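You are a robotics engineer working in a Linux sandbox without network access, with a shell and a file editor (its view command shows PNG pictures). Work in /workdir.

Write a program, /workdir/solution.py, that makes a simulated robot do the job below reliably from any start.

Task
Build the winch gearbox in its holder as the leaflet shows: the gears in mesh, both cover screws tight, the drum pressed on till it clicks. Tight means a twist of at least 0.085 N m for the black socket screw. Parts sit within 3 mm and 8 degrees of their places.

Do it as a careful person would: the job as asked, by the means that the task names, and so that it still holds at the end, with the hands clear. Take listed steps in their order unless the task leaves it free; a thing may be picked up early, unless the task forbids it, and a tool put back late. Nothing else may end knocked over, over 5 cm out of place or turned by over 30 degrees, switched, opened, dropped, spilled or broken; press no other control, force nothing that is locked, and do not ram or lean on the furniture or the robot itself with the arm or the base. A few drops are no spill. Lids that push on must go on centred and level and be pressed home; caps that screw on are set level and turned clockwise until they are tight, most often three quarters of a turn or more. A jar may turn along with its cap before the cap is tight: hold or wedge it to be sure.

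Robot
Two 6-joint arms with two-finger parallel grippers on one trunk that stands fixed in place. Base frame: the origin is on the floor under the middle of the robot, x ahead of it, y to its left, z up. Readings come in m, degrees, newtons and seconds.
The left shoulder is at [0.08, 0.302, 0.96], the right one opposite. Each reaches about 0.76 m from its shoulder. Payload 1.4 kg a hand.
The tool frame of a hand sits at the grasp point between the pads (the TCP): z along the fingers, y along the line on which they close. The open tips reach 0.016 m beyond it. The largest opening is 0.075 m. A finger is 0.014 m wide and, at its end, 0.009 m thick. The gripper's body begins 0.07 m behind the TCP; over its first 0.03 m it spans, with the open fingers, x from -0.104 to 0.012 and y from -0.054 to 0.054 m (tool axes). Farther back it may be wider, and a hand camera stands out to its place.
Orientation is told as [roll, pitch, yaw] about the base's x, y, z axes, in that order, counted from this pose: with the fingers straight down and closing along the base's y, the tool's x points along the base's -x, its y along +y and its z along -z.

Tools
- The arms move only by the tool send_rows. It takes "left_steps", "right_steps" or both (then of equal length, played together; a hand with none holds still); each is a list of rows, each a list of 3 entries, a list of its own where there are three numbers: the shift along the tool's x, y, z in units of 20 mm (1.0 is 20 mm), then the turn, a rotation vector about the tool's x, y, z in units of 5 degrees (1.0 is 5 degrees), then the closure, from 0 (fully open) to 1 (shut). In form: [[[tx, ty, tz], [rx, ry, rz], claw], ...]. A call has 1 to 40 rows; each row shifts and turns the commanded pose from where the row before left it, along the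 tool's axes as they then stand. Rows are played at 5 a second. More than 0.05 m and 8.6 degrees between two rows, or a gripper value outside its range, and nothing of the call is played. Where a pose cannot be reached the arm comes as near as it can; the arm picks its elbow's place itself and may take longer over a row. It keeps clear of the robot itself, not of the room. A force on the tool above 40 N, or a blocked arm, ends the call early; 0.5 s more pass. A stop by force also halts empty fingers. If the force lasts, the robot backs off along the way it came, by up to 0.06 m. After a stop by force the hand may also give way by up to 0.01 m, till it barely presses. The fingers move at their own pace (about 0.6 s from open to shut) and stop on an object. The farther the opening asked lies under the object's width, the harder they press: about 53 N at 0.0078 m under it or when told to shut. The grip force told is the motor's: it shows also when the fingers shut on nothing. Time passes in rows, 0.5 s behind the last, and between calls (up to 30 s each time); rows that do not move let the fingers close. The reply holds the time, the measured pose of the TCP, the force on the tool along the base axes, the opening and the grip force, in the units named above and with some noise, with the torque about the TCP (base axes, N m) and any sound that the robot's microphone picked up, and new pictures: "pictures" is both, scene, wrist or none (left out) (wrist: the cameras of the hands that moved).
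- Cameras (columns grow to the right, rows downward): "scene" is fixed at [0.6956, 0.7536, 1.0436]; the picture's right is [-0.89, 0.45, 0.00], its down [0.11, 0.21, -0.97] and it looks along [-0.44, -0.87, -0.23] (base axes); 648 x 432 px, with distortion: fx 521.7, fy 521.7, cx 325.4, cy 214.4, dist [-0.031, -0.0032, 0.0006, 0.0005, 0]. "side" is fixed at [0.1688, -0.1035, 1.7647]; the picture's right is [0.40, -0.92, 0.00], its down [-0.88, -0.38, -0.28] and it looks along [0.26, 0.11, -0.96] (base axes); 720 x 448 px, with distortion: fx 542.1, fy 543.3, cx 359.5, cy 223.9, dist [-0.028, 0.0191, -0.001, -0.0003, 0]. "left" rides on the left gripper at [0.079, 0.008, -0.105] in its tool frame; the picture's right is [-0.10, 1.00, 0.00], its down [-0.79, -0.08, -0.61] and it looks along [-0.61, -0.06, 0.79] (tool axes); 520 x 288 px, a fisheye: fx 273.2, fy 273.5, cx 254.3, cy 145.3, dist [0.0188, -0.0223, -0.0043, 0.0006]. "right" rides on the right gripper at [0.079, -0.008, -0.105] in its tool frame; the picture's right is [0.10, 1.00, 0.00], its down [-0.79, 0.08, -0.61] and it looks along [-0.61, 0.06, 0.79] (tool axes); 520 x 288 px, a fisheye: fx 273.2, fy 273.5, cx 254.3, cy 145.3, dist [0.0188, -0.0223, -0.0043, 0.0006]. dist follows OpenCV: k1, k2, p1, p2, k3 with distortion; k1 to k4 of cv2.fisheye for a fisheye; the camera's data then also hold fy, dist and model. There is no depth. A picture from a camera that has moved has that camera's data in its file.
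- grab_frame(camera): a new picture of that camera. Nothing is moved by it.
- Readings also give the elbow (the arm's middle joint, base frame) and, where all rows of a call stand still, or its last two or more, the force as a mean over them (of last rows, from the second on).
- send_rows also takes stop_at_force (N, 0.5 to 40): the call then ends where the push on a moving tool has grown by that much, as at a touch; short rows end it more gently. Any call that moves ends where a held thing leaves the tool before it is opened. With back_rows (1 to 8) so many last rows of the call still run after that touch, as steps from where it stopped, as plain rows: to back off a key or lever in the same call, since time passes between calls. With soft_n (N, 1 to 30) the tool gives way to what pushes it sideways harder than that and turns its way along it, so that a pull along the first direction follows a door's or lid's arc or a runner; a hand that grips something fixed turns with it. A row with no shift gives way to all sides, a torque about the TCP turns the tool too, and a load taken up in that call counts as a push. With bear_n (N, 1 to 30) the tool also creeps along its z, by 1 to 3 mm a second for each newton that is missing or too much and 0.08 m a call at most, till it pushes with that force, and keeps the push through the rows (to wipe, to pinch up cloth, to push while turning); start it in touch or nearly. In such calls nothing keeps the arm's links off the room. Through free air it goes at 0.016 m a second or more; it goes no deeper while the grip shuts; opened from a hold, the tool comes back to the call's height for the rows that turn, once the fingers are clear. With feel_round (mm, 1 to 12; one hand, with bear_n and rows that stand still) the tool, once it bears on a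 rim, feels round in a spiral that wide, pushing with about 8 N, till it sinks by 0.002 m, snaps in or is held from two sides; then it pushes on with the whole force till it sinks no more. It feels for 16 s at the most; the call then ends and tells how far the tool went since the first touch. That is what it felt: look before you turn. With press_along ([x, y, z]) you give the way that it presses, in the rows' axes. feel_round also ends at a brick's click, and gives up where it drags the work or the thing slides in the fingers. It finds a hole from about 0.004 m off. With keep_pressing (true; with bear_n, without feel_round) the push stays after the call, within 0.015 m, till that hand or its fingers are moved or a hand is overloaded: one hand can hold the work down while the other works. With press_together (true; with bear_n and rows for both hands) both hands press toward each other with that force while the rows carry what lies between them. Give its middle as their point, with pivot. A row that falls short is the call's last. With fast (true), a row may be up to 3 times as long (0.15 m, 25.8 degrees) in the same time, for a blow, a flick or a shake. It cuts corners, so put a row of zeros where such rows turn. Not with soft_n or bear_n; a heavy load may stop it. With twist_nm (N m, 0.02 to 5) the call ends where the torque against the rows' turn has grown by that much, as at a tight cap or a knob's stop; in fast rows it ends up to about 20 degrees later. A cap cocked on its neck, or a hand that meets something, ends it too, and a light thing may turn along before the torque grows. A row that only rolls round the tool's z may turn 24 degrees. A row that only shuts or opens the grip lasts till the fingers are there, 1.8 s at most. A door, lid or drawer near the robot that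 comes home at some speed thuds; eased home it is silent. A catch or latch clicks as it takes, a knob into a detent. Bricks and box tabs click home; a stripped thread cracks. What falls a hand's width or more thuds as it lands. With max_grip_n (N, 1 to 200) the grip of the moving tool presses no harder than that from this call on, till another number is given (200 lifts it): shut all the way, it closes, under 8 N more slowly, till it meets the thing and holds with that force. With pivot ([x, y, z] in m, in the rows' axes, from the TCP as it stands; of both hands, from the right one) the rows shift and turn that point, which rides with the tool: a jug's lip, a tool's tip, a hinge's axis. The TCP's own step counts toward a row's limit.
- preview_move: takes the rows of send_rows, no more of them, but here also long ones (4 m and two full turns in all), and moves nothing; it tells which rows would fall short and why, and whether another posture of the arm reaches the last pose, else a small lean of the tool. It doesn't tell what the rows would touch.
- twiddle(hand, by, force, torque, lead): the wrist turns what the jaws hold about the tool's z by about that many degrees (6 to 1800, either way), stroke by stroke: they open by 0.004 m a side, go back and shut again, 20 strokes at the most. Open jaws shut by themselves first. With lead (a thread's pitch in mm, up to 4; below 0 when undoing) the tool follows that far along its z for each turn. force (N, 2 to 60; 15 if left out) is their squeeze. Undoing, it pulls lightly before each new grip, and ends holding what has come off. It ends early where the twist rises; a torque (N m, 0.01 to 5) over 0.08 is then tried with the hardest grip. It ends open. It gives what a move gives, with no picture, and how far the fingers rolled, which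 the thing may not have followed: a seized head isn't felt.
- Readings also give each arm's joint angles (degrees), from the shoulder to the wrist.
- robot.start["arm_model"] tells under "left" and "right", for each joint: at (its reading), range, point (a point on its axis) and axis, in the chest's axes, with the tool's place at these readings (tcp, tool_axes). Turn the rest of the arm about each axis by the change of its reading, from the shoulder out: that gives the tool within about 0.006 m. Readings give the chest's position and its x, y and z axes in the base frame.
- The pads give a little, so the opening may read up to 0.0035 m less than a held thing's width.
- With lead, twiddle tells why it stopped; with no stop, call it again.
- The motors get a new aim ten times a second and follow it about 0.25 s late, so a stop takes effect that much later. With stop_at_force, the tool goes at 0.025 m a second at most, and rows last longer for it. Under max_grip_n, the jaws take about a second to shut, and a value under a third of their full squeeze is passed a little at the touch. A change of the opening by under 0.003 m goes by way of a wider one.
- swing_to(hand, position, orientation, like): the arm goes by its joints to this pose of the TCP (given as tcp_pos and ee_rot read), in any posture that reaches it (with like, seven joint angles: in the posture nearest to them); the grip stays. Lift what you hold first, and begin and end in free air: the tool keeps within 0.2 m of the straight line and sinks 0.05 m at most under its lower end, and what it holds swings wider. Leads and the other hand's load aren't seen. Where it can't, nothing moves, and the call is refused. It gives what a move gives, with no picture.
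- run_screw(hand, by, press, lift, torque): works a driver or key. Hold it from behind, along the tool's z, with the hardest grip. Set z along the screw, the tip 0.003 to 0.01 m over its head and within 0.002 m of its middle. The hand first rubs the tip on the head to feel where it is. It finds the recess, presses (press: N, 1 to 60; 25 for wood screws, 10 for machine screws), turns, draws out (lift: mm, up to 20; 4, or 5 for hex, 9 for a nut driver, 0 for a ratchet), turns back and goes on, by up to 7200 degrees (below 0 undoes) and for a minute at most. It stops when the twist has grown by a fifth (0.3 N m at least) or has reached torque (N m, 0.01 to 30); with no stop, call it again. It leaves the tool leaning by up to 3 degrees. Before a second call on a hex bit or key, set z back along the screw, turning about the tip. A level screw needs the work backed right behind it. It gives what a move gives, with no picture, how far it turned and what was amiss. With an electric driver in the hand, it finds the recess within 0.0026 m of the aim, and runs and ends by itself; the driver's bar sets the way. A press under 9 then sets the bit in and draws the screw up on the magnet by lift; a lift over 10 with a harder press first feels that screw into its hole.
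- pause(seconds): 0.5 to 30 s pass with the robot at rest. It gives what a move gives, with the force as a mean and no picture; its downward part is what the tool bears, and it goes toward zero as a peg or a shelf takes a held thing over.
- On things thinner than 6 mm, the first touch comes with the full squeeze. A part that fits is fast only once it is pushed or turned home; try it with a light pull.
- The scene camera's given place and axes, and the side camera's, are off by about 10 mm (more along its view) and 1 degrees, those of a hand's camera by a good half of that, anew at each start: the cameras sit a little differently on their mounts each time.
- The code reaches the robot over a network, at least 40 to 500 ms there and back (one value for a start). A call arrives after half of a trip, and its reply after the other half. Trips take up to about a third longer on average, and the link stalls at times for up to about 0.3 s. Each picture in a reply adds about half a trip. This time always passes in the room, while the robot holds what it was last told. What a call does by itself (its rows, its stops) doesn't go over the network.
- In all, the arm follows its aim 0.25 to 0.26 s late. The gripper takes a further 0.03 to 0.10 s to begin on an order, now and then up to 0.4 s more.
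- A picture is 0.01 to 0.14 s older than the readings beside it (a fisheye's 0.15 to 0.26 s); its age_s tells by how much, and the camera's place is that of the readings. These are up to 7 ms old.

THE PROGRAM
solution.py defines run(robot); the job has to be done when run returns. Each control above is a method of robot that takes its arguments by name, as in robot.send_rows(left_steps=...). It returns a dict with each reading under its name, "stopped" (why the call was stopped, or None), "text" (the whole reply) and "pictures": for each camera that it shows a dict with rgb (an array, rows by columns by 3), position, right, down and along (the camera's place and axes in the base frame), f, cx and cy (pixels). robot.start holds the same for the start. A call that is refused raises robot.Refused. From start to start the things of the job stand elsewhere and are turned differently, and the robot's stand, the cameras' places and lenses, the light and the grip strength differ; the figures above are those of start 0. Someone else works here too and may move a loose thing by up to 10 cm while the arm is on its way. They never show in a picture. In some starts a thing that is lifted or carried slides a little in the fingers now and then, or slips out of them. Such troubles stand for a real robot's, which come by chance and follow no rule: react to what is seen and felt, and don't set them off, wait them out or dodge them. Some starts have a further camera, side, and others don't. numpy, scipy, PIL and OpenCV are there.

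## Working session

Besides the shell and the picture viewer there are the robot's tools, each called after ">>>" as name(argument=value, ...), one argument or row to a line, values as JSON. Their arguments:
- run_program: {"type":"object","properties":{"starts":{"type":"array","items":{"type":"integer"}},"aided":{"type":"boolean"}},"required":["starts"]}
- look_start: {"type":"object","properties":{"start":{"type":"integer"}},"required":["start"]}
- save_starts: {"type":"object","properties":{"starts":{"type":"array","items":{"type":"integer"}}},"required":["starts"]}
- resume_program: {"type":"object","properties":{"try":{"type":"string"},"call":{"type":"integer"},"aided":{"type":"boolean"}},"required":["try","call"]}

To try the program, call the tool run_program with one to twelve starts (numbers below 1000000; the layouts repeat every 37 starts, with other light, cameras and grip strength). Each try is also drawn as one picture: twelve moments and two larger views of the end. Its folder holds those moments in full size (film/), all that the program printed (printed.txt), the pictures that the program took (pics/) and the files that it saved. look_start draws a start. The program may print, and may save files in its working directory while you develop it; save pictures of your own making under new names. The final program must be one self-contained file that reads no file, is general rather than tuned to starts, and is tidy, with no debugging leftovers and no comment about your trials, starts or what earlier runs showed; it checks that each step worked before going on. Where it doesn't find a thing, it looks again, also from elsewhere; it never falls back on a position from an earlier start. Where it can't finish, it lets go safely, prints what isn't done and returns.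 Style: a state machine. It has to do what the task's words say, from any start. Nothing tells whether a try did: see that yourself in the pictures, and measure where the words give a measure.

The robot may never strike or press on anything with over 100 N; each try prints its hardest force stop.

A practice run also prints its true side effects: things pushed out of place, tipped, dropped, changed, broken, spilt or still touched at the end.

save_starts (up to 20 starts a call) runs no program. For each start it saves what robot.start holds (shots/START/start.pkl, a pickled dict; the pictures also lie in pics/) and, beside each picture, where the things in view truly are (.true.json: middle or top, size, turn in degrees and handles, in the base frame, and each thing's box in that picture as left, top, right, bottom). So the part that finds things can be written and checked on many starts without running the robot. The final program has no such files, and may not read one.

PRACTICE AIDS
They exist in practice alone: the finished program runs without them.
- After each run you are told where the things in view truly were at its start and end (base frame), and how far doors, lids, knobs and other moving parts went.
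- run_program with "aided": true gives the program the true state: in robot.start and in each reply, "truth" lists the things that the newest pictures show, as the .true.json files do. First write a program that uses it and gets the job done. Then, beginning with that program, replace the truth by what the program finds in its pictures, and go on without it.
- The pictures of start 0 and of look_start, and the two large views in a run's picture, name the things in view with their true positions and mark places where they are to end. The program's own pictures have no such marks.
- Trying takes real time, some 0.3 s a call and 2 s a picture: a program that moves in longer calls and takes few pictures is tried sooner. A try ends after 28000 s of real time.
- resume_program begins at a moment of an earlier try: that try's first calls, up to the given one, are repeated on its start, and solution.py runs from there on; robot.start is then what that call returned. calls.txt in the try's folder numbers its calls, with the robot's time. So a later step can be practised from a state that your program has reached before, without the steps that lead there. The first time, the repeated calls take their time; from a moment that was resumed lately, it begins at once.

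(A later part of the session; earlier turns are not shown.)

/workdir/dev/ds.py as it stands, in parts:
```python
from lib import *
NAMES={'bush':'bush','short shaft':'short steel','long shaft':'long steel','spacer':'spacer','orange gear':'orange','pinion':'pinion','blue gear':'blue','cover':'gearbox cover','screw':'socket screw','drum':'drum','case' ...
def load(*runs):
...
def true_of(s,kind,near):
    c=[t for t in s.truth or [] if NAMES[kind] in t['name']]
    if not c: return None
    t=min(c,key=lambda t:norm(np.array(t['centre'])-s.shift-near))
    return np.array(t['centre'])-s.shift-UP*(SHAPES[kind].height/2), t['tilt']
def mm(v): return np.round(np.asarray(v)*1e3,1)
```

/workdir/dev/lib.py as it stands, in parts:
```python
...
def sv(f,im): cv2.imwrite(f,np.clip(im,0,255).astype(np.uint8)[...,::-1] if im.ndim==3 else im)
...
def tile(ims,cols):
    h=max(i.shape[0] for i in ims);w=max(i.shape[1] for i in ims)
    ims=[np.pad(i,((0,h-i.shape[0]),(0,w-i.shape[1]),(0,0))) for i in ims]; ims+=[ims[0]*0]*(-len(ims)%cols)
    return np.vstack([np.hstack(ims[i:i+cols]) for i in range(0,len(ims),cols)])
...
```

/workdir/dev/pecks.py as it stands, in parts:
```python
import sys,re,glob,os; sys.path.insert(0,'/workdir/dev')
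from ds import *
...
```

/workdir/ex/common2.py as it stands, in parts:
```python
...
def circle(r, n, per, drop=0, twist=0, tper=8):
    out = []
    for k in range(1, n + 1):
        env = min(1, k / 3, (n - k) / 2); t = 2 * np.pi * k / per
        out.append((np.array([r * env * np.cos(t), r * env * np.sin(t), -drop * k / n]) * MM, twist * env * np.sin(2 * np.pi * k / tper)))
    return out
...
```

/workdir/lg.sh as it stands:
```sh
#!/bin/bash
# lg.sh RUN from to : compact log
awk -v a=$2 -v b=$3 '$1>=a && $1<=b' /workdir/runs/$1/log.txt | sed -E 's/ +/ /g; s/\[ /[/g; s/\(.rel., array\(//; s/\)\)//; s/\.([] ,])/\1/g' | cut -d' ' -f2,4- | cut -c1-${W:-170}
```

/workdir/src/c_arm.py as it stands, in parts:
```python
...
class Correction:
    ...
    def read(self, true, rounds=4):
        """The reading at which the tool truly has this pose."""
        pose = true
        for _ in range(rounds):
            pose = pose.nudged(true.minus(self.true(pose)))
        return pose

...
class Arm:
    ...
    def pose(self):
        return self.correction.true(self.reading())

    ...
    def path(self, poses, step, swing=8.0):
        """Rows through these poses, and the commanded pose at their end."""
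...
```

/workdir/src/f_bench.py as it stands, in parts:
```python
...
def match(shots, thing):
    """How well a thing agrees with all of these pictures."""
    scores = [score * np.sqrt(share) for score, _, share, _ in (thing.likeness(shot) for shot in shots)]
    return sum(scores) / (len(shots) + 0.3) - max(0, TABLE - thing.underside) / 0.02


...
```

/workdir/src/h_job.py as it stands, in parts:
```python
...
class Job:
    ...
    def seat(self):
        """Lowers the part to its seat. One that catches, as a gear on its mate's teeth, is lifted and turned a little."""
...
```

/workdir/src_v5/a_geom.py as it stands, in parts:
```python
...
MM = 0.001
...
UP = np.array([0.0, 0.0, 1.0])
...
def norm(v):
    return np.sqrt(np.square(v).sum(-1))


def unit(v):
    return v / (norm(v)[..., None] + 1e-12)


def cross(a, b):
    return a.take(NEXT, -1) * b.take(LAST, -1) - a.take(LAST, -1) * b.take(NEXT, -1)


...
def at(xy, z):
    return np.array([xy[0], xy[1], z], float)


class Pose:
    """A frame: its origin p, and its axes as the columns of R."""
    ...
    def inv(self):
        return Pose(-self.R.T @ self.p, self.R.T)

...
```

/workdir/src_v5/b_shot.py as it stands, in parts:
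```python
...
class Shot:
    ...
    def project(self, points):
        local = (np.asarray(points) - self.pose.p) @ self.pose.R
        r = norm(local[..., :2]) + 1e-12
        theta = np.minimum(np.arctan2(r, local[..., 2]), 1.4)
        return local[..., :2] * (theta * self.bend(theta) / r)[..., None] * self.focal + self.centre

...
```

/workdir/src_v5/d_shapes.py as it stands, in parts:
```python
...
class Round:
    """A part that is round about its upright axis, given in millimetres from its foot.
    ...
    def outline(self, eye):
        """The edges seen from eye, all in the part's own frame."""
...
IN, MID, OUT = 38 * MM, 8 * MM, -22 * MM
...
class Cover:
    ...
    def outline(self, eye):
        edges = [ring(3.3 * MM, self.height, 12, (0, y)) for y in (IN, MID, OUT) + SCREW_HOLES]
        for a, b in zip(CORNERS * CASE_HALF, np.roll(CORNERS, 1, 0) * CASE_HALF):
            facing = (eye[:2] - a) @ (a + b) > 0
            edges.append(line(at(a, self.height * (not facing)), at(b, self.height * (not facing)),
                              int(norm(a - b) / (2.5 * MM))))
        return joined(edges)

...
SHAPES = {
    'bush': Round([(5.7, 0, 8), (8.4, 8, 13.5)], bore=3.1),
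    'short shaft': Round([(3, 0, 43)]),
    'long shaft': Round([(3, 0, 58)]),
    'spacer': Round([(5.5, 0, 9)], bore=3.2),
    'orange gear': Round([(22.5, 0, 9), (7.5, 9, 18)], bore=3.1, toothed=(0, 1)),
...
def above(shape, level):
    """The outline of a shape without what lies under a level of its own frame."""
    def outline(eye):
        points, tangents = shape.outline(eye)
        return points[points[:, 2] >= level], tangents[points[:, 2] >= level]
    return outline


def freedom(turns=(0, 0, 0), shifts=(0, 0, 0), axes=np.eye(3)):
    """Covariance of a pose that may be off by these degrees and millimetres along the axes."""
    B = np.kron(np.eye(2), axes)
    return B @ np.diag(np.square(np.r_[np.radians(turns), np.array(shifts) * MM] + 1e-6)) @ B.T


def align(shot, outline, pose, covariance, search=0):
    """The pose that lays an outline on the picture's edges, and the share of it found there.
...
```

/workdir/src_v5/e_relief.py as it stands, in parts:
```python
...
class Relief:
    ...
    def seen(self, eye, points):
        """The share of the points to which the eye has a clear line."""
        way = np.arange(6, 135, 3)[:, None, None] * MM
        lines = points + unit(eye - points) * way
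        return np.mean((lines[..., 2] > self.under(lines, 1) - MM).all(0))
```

View /workdir/v/a.png

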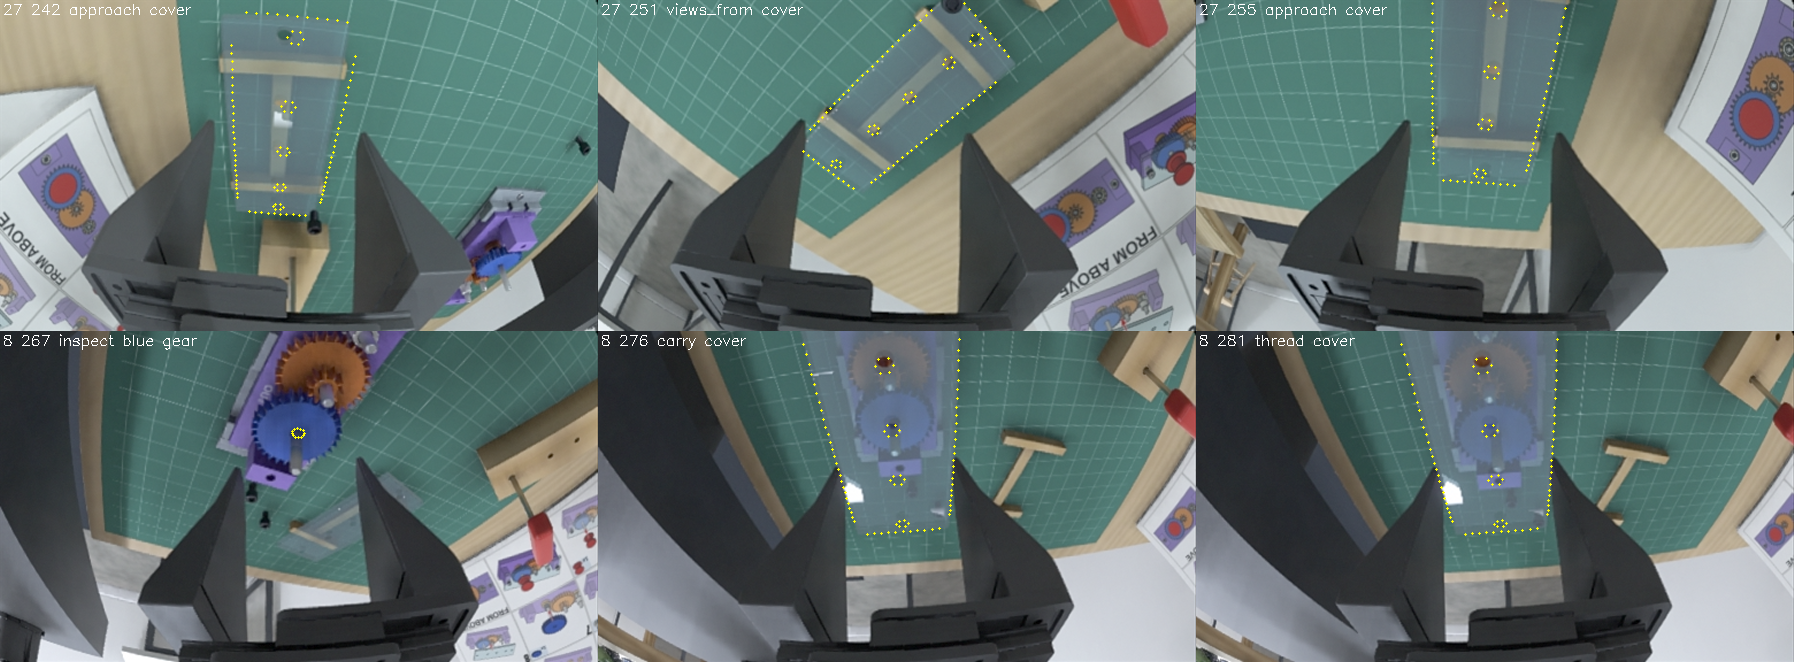

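```bash
cd /workdir && cat > /tmp/s1.py <<'EOF'
import sys; sys.path.insert(0,'/workdir/dev')
from ds import *
ims=[]
for run in ['036_start8','036_start16','036_start23','036_start27','035_start76','035_start77','035_start81','035_start84']:
    S=load(run); seen=set()
    for s in S:
        if not s.step: continue
        key=(s.who[0],s.step.kind)
        if key in seen or key not in [('inspect','long shaft'),('carry','spacer'),('inspect','spacer'),('carry','orange gear'),('carry','pinion'),('carry','blue gear'),('inspect','blue gear'),('carry','cover'),('thread','cover'),('carry','drum')]: continue
        seen.add(key)
        place=OUT if s.step.kind=='cover' else s.step.place; kind='long shaft' if place==OUT else 'short shaft'
        p=s.case@Pose([0,place,7.5*MM]); top=p@at((0,0),SHAPES[kind].height); c=s.project(top); z=5; h=16
        im=cv2.warpAffine(np.clip((s.rgb/255)**.8*255,0,255),np.array([[z,0,-(c[0]-h)*z],[0,z,-(c[1]-h*1.3)*z]]),(2*h*z,2*h*z),flags=cv2.INTER_CUBIC).clip(0,255).astype(np.uint8).copy()
        for q in (s.project(p@SHAPES[kind].outline(p.inv()@s.pose.p)[0][::2])-[c[0]-h,c[1]-h*1.3])*z: cv2.circle(im,(int(q[0]),int(q[1])),0,(255,255,0),-1)
        cv2.putText(im,f'{s.n} {key[0][:3]} {key[1][:6]}',(2,12),0,.4,(255,255,255)); ims.append(im)
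    ims+= [ims[0]*0]*(-len(ims)%10)
sv('/workdir/v/a.png',tile(ims,10))
EOF
python3 /tmp/s1.py
```

```text
(no output)
```

View /workdir/v/a.png

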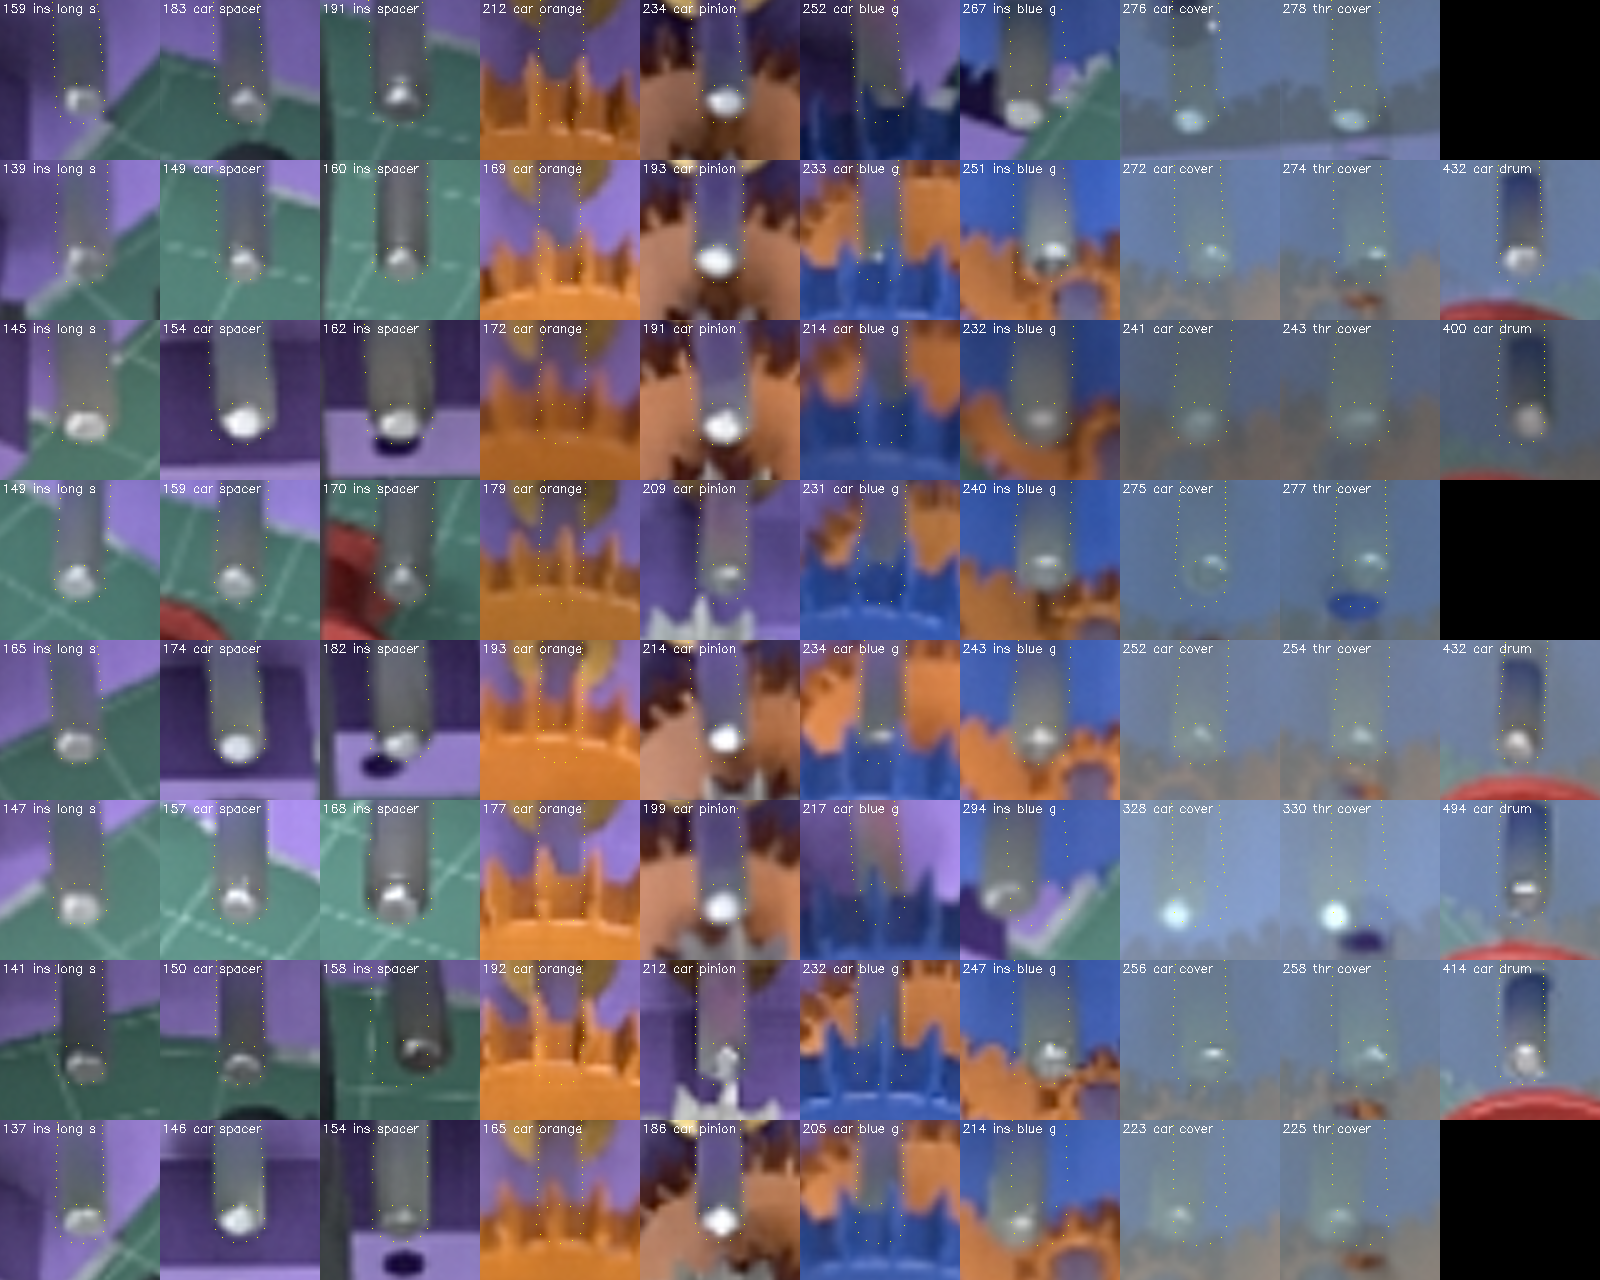

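```bash
cd /workdir && cat > /tmp/s2.py <<'EOF'
import sys; sys.path.insert(0,'/workdir/dev')
from ds import *
def top_fit(shot,case,place,height,free,ch=1.0):
    shape=Round([(3,-free,-ch)])
    lean=np.zeros((6,2)); lean[0,0]=lean[1,1]=1; lean[3,1]=height-.015; lean[4,0]=-(height-.015)
    cov=lean@lean.T*np.radians(1.8)**2+freedom((.3,.3,0),(.3,.3,0))
    p=case@Pose([0,place,height])
    q,share=align(shot,above(shape,-free*MM+.5*MM),p,cov,2.2)
    return p,q,share
ims=[]; B=[]
for run in ['036_start8','036_start16','036_start23','036_start27','035_start76','035_start77','035_start81','035_start84','034_start83']:
    S=load(run); out=[]
    for s in S:
        if not s.step or s.who[0]!='inspect' or s.step.kind not in('short shaft','long shaft','spacer','blue gear'): continue
        place=s.step.place; kind='long shaft' if place==OUT else 'short shaft'; H=7.5*MM+SHAPES[kind].height
        p,q,share=top_fit(s,s.case,place,H,22)
        t=true_of(s,kind,p.p); tc=[np.array(x['centre']) for x in s.truth if 'gearbox case' in x['name']]
        view=unit(at(p.p-s.pose.p,0)); d=q.p-p.p
        tt=[x for x in s.truth if NAMES[kind] in x['name']]; x=tt and tc and min(tt,key=lambda x:norm(np.array(x['centre'])-tc[0]-[0,place,0]))
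        out.append(f"{s.n} {s.step.kind[:4]} {mm(d)[:2].tolist()} s{share:.2f} T{x and mm(np.array(x['centre'])-tc[0]-[0,place,0])[:2].astype(int).tolist()}t{x and x['tilt']}")
        if x and x['tilt']==0: B.append([d@view,d@cross(UP,view)])
    print(run[9:],' | '.join(out))
print(mm(np.mean(B,0)),mm(np.std(B,0)))
EOF
python3 /tmp/s2.py
```

```text
8 121 shor [1.6, 0.4] s0.58 T[1, 1]t0 | 144 shor [1.1, -0.7] s0.55 T[0, 1]t0 | 159 long [1.0, -0.2] s0.57 T[0, 1]t0 | 191 spac [0.4, 0.4] s0.68 T[0, 0]t0 | 267 blue [-0.1, -3.4] s0.63 T[-1, -1]t3
16 109 shor [-0.6, 0.2] s0.65 T[-1, 1]t0 | 124 shor [0.9, 0.3] s0.65 T[1, 0]t0 | 139 long [1.5, -0.1] s0.63 T[0, 1]t0 | 160 spac [1.3, 0.6] s0.83 T[0, 0]t0 | 251 blue [-0.9, 1.1] s0.58 T[-1, 0]t1
23 110 shor [0.6, -0.6] s0.61 T[1, -1]t0 | 127 shor [1.3, 0.2] s0.70 T[1, 0]t0 | 145 long [0.9, 0.1] s0.65 T[1, 0]t0 | 162 spac [0.1, -0.3] s0.67 T[0, 0]t0 | 232 blue [0.5, 0.6] s0.62 T[1, 0]t0
27 115 shor [-0.4, 1.1] s0.65 T[0, -1]t0 | 133 shor [1.0, 0.4] s0.66 T[1, 0]t0 | 149 long [0.5, -0.3] s0.57 T[0, -1]t0 | 170 spac [1.3, 0.7] s0.56 T[0, 0]t0 | 240 blue [-0.5, -0.6] s0.65 T[-1, 0]t2
76 130 shor [1.4, 0.2] s0.53 T[1, 1]t0 | 150 shor [2.2, -0.2] s0.63 T[0, 1]t0 | 165 long [0.0, -0.3] s0.55 T[-1, 0]t0 | 182 spac [0.4, -0.7] s0.62 T[0, 0]t0 | 243 blue [0.4, 0.4] s0.68 T[0, 0]t0
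77 115 shor [0.4, -0.6] s0.50 T[1, -1]t0 | 130 shor [1.7, -0.3] s0.65 T[1, 0]t0 | 147 long [1.1, -0.8] s0.43 T[1, -1]t0 | 168 spac [1.6, 0.3] s0.72 T[1, -1]t0 | 294 blue [-2.8, -1.3] s0.73 T[-1, -1]t3
81 107 shor [-0.3, 1.5] s0.63 T[-1, 1]t0 | 126 shor [1.5, -0.1] s0.75 T[0, 1]t0 | 141 long [0.8, 0.5] s0.56 T[0, 1]t0 | 158 spac [-1.3, 2.2] s0.66 T[-1, 2]t3 | 247 blue [-0.6, 1.5] s0.60 T[-1, 0]t1
84 107 shor [0.2, 0.1] s0.68 T[1, 1]t0 | 122 shor [2.0, 0.0] s0.65 T[1, 1]t0 | 137 long [0.4, 0.2] s0.61 T[0, 0]t0 | 154 spac [0.2, -1.9] s0.67 T[1, 0]t0 | 214 blue [2.8, 0.7] s0.63 T[2, 0]t3
83 241 shor [-0.1, 1.6] s0.71 T[0, 0]t0 | 259 shor [0.6, 0.2] s0.58 T[0, 1]t0 | 275 long [0.7, 0.5] s0.87 T[1, 1]t0 | 291 spac [0.2, -0.9] s0.66 T[0, 0]t0 | 362 blue [-0.9, -0.5] s0.55 T[0, 0]t2
[0.8 0.4] [0.6 0.5]
```

```bash
cd /workdir && sed -i 's/free,ch=1.0/free,ch=0.1/' /tmp/s2.py && python3 /tmp/s2.py | tail -1; cat > /tmp/p3.py <<'EOF'
import sys; sys.path.insert(0,'/workdir/dev')
from ds import *
R=pickle.load(open('/workdir/v/pecks.pkl','rb'))
ok=[];ms=[];seat=[]
for r in R:
    if r['kind'] not in ('spacer','orange gear','pinion','blue gear','cover','drum') or r['run'][:3]=='034': continue
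    a,b=Pose(*r['a']),Pose(*r['b']); d=(b.p-a.p)*1e3
    v=[norm(d[:2]),r['depth']*1e3+d[2],r['stop']>0,r['F1'][2]-r['F0'][2]]
    if r['state']=='thread': (ms if r['miss'] else ok).append(v)
    elif not r['miss']: seat.append(v+[r['depth']*1e3])
ok=np.array(ok);ms=np.array(ms);seat=np.array(seat)
print('ok',len(ok),'drift',np.percentile(ok[:,0],[50,80,90,95,98,100]).round(1),'lag',np.percentile(ok[:,1],[2,10,50,80,90,95,98,100]).round(1),'stops',ok[:,2].mean(),'dF',np.percentile(ok[:,3],[10,50,90,95,100]).round(1))
print('miss',len(ms)); print(np.round(ms[np.argsort(ms[:,1])],1).tolist())
print('seat',len(seat),np.percentile(seat[:,0],[50,80,90,95,98,100]).round(1))
EOF
python3 /tmp/p3.py
```

```text
[0.3 0.4] [0.7 0.5]
ok 91 drift [0.5 0.9 1.2 1.6 3.1 8.3] lag [-1.3 -0.8  0.2  0.8  1.2  1.8  2.4  5.8] stops 0.01098901098901099 dF [-0.9  0.1  1.1  1.4  5.7]
miss 38
[[0.9, 1.9, 0.0, 0.6], [5.3, 2.4, 0.0, 6.8], [5.3, 2.7, 0.0, 3.7], [1.8, 2.7, 0.0, 6.0], [0.6, 2.8, 1.0, -2.2], [1.7, 2.9, 0.0, 5.0], [1.6, 2.9, 0.0, 4.4], [0.5, 3.2, 0.0, 6.5], [3.8, 3.3, 0.0, 5.2], [0.9, 3.5, 1.0, 1.6], [0.5, 3.6, 0.0, 6.0], [0.5, 3.6, 0.0, 6.3], [3.3, 3.7, 1.0, -0.4], [0.4, 3.7, 1.0, 2.1], [0.7, 3.8, 0.0, 5.0], [1.8, 3.8, 1.0, -0.4], [1.8, 3.9, 1.0, 2.4], [2.0, 4.0, 1.0, -0.2], [0.2, 4.0, 0.0, 5.9], [0.7, 4.1, 1.0, 1.7], [1.5, 4.1, 1.0, -1.0], [3.1, 4.2, 1.0, 1.8], [1.2, 4.2, 1.0, -0.2], [3.0, 4.3, 1.0, 0.3], [1.8, 4.4, 1.0, 0.4], [0.4, 4.4, 1.0, 1.5], [2.9, 4.5, 1.0, 2.1], [1.4, 4.7, 1.0, 1.7], [2.7, 4.7, 1.0, 1.4], [0.4, 4.7, 1.0, 0.1], [0.4, 5.3, 1.0, -0.2], [3.2, 5.6, 1.0, 0.5], [1.9, 5.8, 1.0, 1.8], [1.6, 5.9, 1.0, -1.8], [1.5, 5.9, 1.0, 3.1], [2.0, 6.1, 1.0, -0.3], [2.3, 6.3, 1.0, 0.1], [2.0, 6.4, 1.0, -0.5]]
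seat 77 [0.7 1.2 1.3 1.4 1.6 6.6]
```

```bash
cd /workdir && for r in runs/03[3456]_start*; do awk '/== /{k=$5" "$6} /see_thing/{for(i=1;i<=NF;i++) if($i=="share") s=$(i+1); w="see"} /inspect \[/{w="ins"} /likeness/{ if (w=="see" && k ~ /^cover/) printf "%s/%s ", s, $4}' $r/log.txt; done; echo; python3 - <<'EOF'
import re,glob,collections
D=collections.defaultdict(list)
for f in glob.glob('/workdir/runs/03[3456]_start*/log.txt'):
    L=open(f).read().split('\n'); kind=''
    for i,l in enumerate(L):
        m=re.match(r' *\d+ +[\d.]+ == (\w+) (.*)',l)
        if m: kind=m[2]
        m=re.match(r' *\d+ +[\d.]+ +(inspect|reach_screw|check_screw) \[.*share ([\d.]+)',l)
        if m: D[m[1],kind].append(m[2][1:]+('/'+L[i+1].split()[-1][1:] if 'likeness' in L[i+1] else ''))
for k,v in D.items(): print(k,' '.join(sorted(v)[:12]))
EOF
W=150 ./lg.sh 036_start23 312 345
```

```text
0.32/0.75 0.28/0.78 0.42/0.92 0.49/0.89 0.32/0.85 0.28/0.86 0.52/0.87 0.49/0.87 0.65/0.89 0.68/0.89 0.68/0.89 0.73/0.89 0.78/0.82 0.76/0.78 0.47/0.88 0.52/0.88 0.67/0.83 0.61/0.68 0.48/0.90 0.43/0.87 0.55/0.75 0.62/0.88 0.63/0.88 0.60/0.91 0.57/0.92 0.72/0.91 0.69/0.92 0.72/0.08 0.68/0.69 0.68/0.81 0.72/0.96 0.72/0.63 0.67/0.90 0.65/0.90 0.64/0.89 0.58/0.90 0.61/0.91 0.71/0.93 0.66/0.96 0.70/0.95 0.44/0.89 0.41/0.90 0.51/0.87 0.46/0.86 0.50/0.91 0.48/0.91 0.50/0.95 0.74/0.96 0.72/0.94 0.67/0.94 0.64/0.93 0.41/0.91 
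('inspect', 'bush') .24/.07 .25/.05 .33/.07 .33/.08 .34/.07 .35/.08 .36/.43 .37/.10 .37/.54 .39/.08 .43/.10 .46/.06
('inspect', 'short shaft') .12/.02 .20/.02 .21/.01 .30/.04 .37/.01 .40/.02 .45/.02 .46/.03 .46/.05 .47/.04 .48/.09 .51/.02
('inspect', 'long shaft') .53/.07 .53/.08 .53/.21 .54/.17 .56/.03 .56/.13 .59/.05 .62/.13 .63/.05 .63/.14 .65/.17 .66/.08
('inspect', 'spacer') .21/.24 .30/.01 .43/.26 .48/.31 .51/.28 .51/.30 .52/.31 .52/.34 .52/.35 .54/.33 .55/.24 .59/.39
('inspect', 'orange gear') .22/.74 .30/.77 .33/.72 .34/.72 .42/.72 .42/.75 .44/.72 .45/.73 .47/.71 .49/.75 .52/.71 .54/.73
('inspect', 'pinion') .25/.68 .31/.04 .33/.04 .39/.43 .41/.06 .43/.03 .43/.29 .44/.03 .46/.04 .49/.03 .54/.04 .54/.57
('inspect', 'blue gear') .10/.61 .14/.67 .21/.83 .29/.82 .37/.84 .42/.86 .44/.84 .49/.84 .50/.84 .51/.84 .51/.86 .53/.83
('inspect', 'cover') .30/.11 .34/.20 .36/.20 .42/.17 .50/.19 .50/.27 .55/.22 .55/.23 .60/.21 .63/.21 .65/.23 .66/.18
('inspect', 'screw') .31/.62 .59/.78 .61/.67 .63/.67 .64/.66 .66/.72 .66/.81 .69/.68 .71/.77 .73/.74 .73/.79 .74/.72
('check_screw', 'screw') .37 .56 .63 .65 .67 .69 .73 .74 .75 .75 .77 .79
('inspect', 'drum') .43/.95 .56/.94 .62/.95 .64/.96 .64/.97 .66/.97 .68/.96 .70/.97
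('reach_screw', 'screw') .43 .43 .53 .53 .53 .59 .62 .63 .70 .75 .77 .82
312 descend move 5 [381.2 -57 817.4] F [1 0 1] w 19.80 
313 descend move 3 [380.3 -57.6 808.7] F [0 0 2] w 19.80 
313 == run_down screw
314 run_down move 17 [380.3 -57.8 807.2] F [3 0 4] w 9.00 ('T', 0.05, -83) 
315 run_down move 18 [380.6 -56.5 807.4] F [2 1 -0] w 20.00 ('T', -0.03, 37) 
316 run_down move 17 [380.3 -58.2 807.3] F [4 2 0] w 8.80 ('T', 0.06, -82) 
317 run_down move 18 [381.4 -56.3 810.2] F [1 0 1] w 19.90 ('T', -0.05, 37) 
318 run_down move 17 [379.9 -59.5 809.4] F [3 0 3] w 8.60 ('T', 0.03, -82) 
319 run_down move 18 [380.5 -56.7 810 ] F [-3 -2 0] w 19.90 ('T', -0.03, 37) 
319 == choose screw
319 == reach_screw screw
320 travel move 21 [240.4 -430.4 951.9] F [-0 0 1] w 19.90 
321 travel move 33 [379.4 60 828.8] F [-1 -1 2] w 20.30 
322 look reach_screw [-0.3 -0.4 -0.4] 
322 see_case [379.9 0.3 740 ] d [-0 -0 -0.2 -0.6 -0.4 0 ] share 0.49 
322 reach_screw [380.1 58.3 781 ] d [0.1 -0.2 -0 0 0 -0 ] share 0.82 ([0.38, 0.059, 0.789], 0, -53.0)
323 travel move 32 [380.8 59 828.5] F [-0 -1 1] w 20.30 
324 look reach_screw [-0 0.2 -0 ] 
324 see_case [380 0.3 740 ] d [0 0 -0.2 0.1 -0 -0 ] share 0.48 
324 reach_screw [380.5 58.4 781 ] d [-0.1 0.3 -0 0.1 0.1 -0 ] share 0.62 ([0.38, 0.059, 0.789], 0, -53.0)
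325 descend move 4 [380.9 58.4 815.5] F [-1 0 3] w 20.30 
326 descend move 3 [380.8 58.7 808.7] F [-0 -0 2] w 20.30 
326 == run_down screw
327 run_down move 16 [380.6 57.9 808.4] F [2 -3 3] w 9.00 ('T', 0.06, -147) 
328 run_down move 16 [381.2 58.1 808 ] F [-3 2 0] w 20.10 ('T', -0.07, -37) 
329 run_down move 16 [380.6 58.1 807.5] F [0 -1 1] w 9.30 ('T', 0.02, -146) 
330 run_down move 16 [380.3 58 808.2] F [2 -1 1] w 20.20 ('T', 0.0, -37) 
331 run_down move 16 [380.8 58.2 807.1] F [0 -0 2] w 8.90 ('T', 0.08, -147) 
332 run_down move 16 [380.2 58.7 807.4] F [2 -2 -0] w 20.30 ('T', -0.07, -37) 
333 run_down move 16 [381.1 58 807.3] F [2 -2 1] w 8.70 ('T', 0.06, -146) 
334 run_down move 16 [380 59 807.7] F [4 -3 -1] w 19.90 ('T', -0.06, -37) 
335 run_down move 16 [381 58.4 806.5] F [4 -4 -1] w 8.60 ('T', 0.0, -147) 
336 run_down move 16 [379.9 56.6 807.5] F [-1 0 1] w 19.50 ('T', -0.04, -37) 
337 run_down move 16 [380.9 58 807.2] F [2 -2 0] w 8.60 ('T', 0.04, -146) 
338 run_down move 16 [380.8 59.1 806.9] F [3 -2 -0] w 19.70 ('T', -0.03, -37) 
339 run_down move 16 [380.9 58.2 807.5] F [2 -2 2] w 8.80 ('T', 0.04, -147) 
340 run_down move 16 [380.7 58.6 807.4] F [-0 -1 -1] w 20.10 ('T', 0.0, -37) 
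341 run_down move 16 [380.6 58.2 806.6] F [2 -3 2] w 9.10 ('T', 0.04, -146) 
342 run_down move 16 [381.4 57.9 808.5] F [2 -2 0] w 20.10 ('T', -0.03, -37) 
343 run_down move 16 [380.7 58.5 807.5] F [2 -2 0] w 8.10 ('T', 0.04, -146) 
344 run_down move 16 [381.1 58.1 808.7] F [2 -1 0] w 20.00 ('T', -0.02, -37) 
345 run_down move 16 [380 58 807.6] F [2 -4 1] w 7.90 ('T', 0.04, -146) 
```

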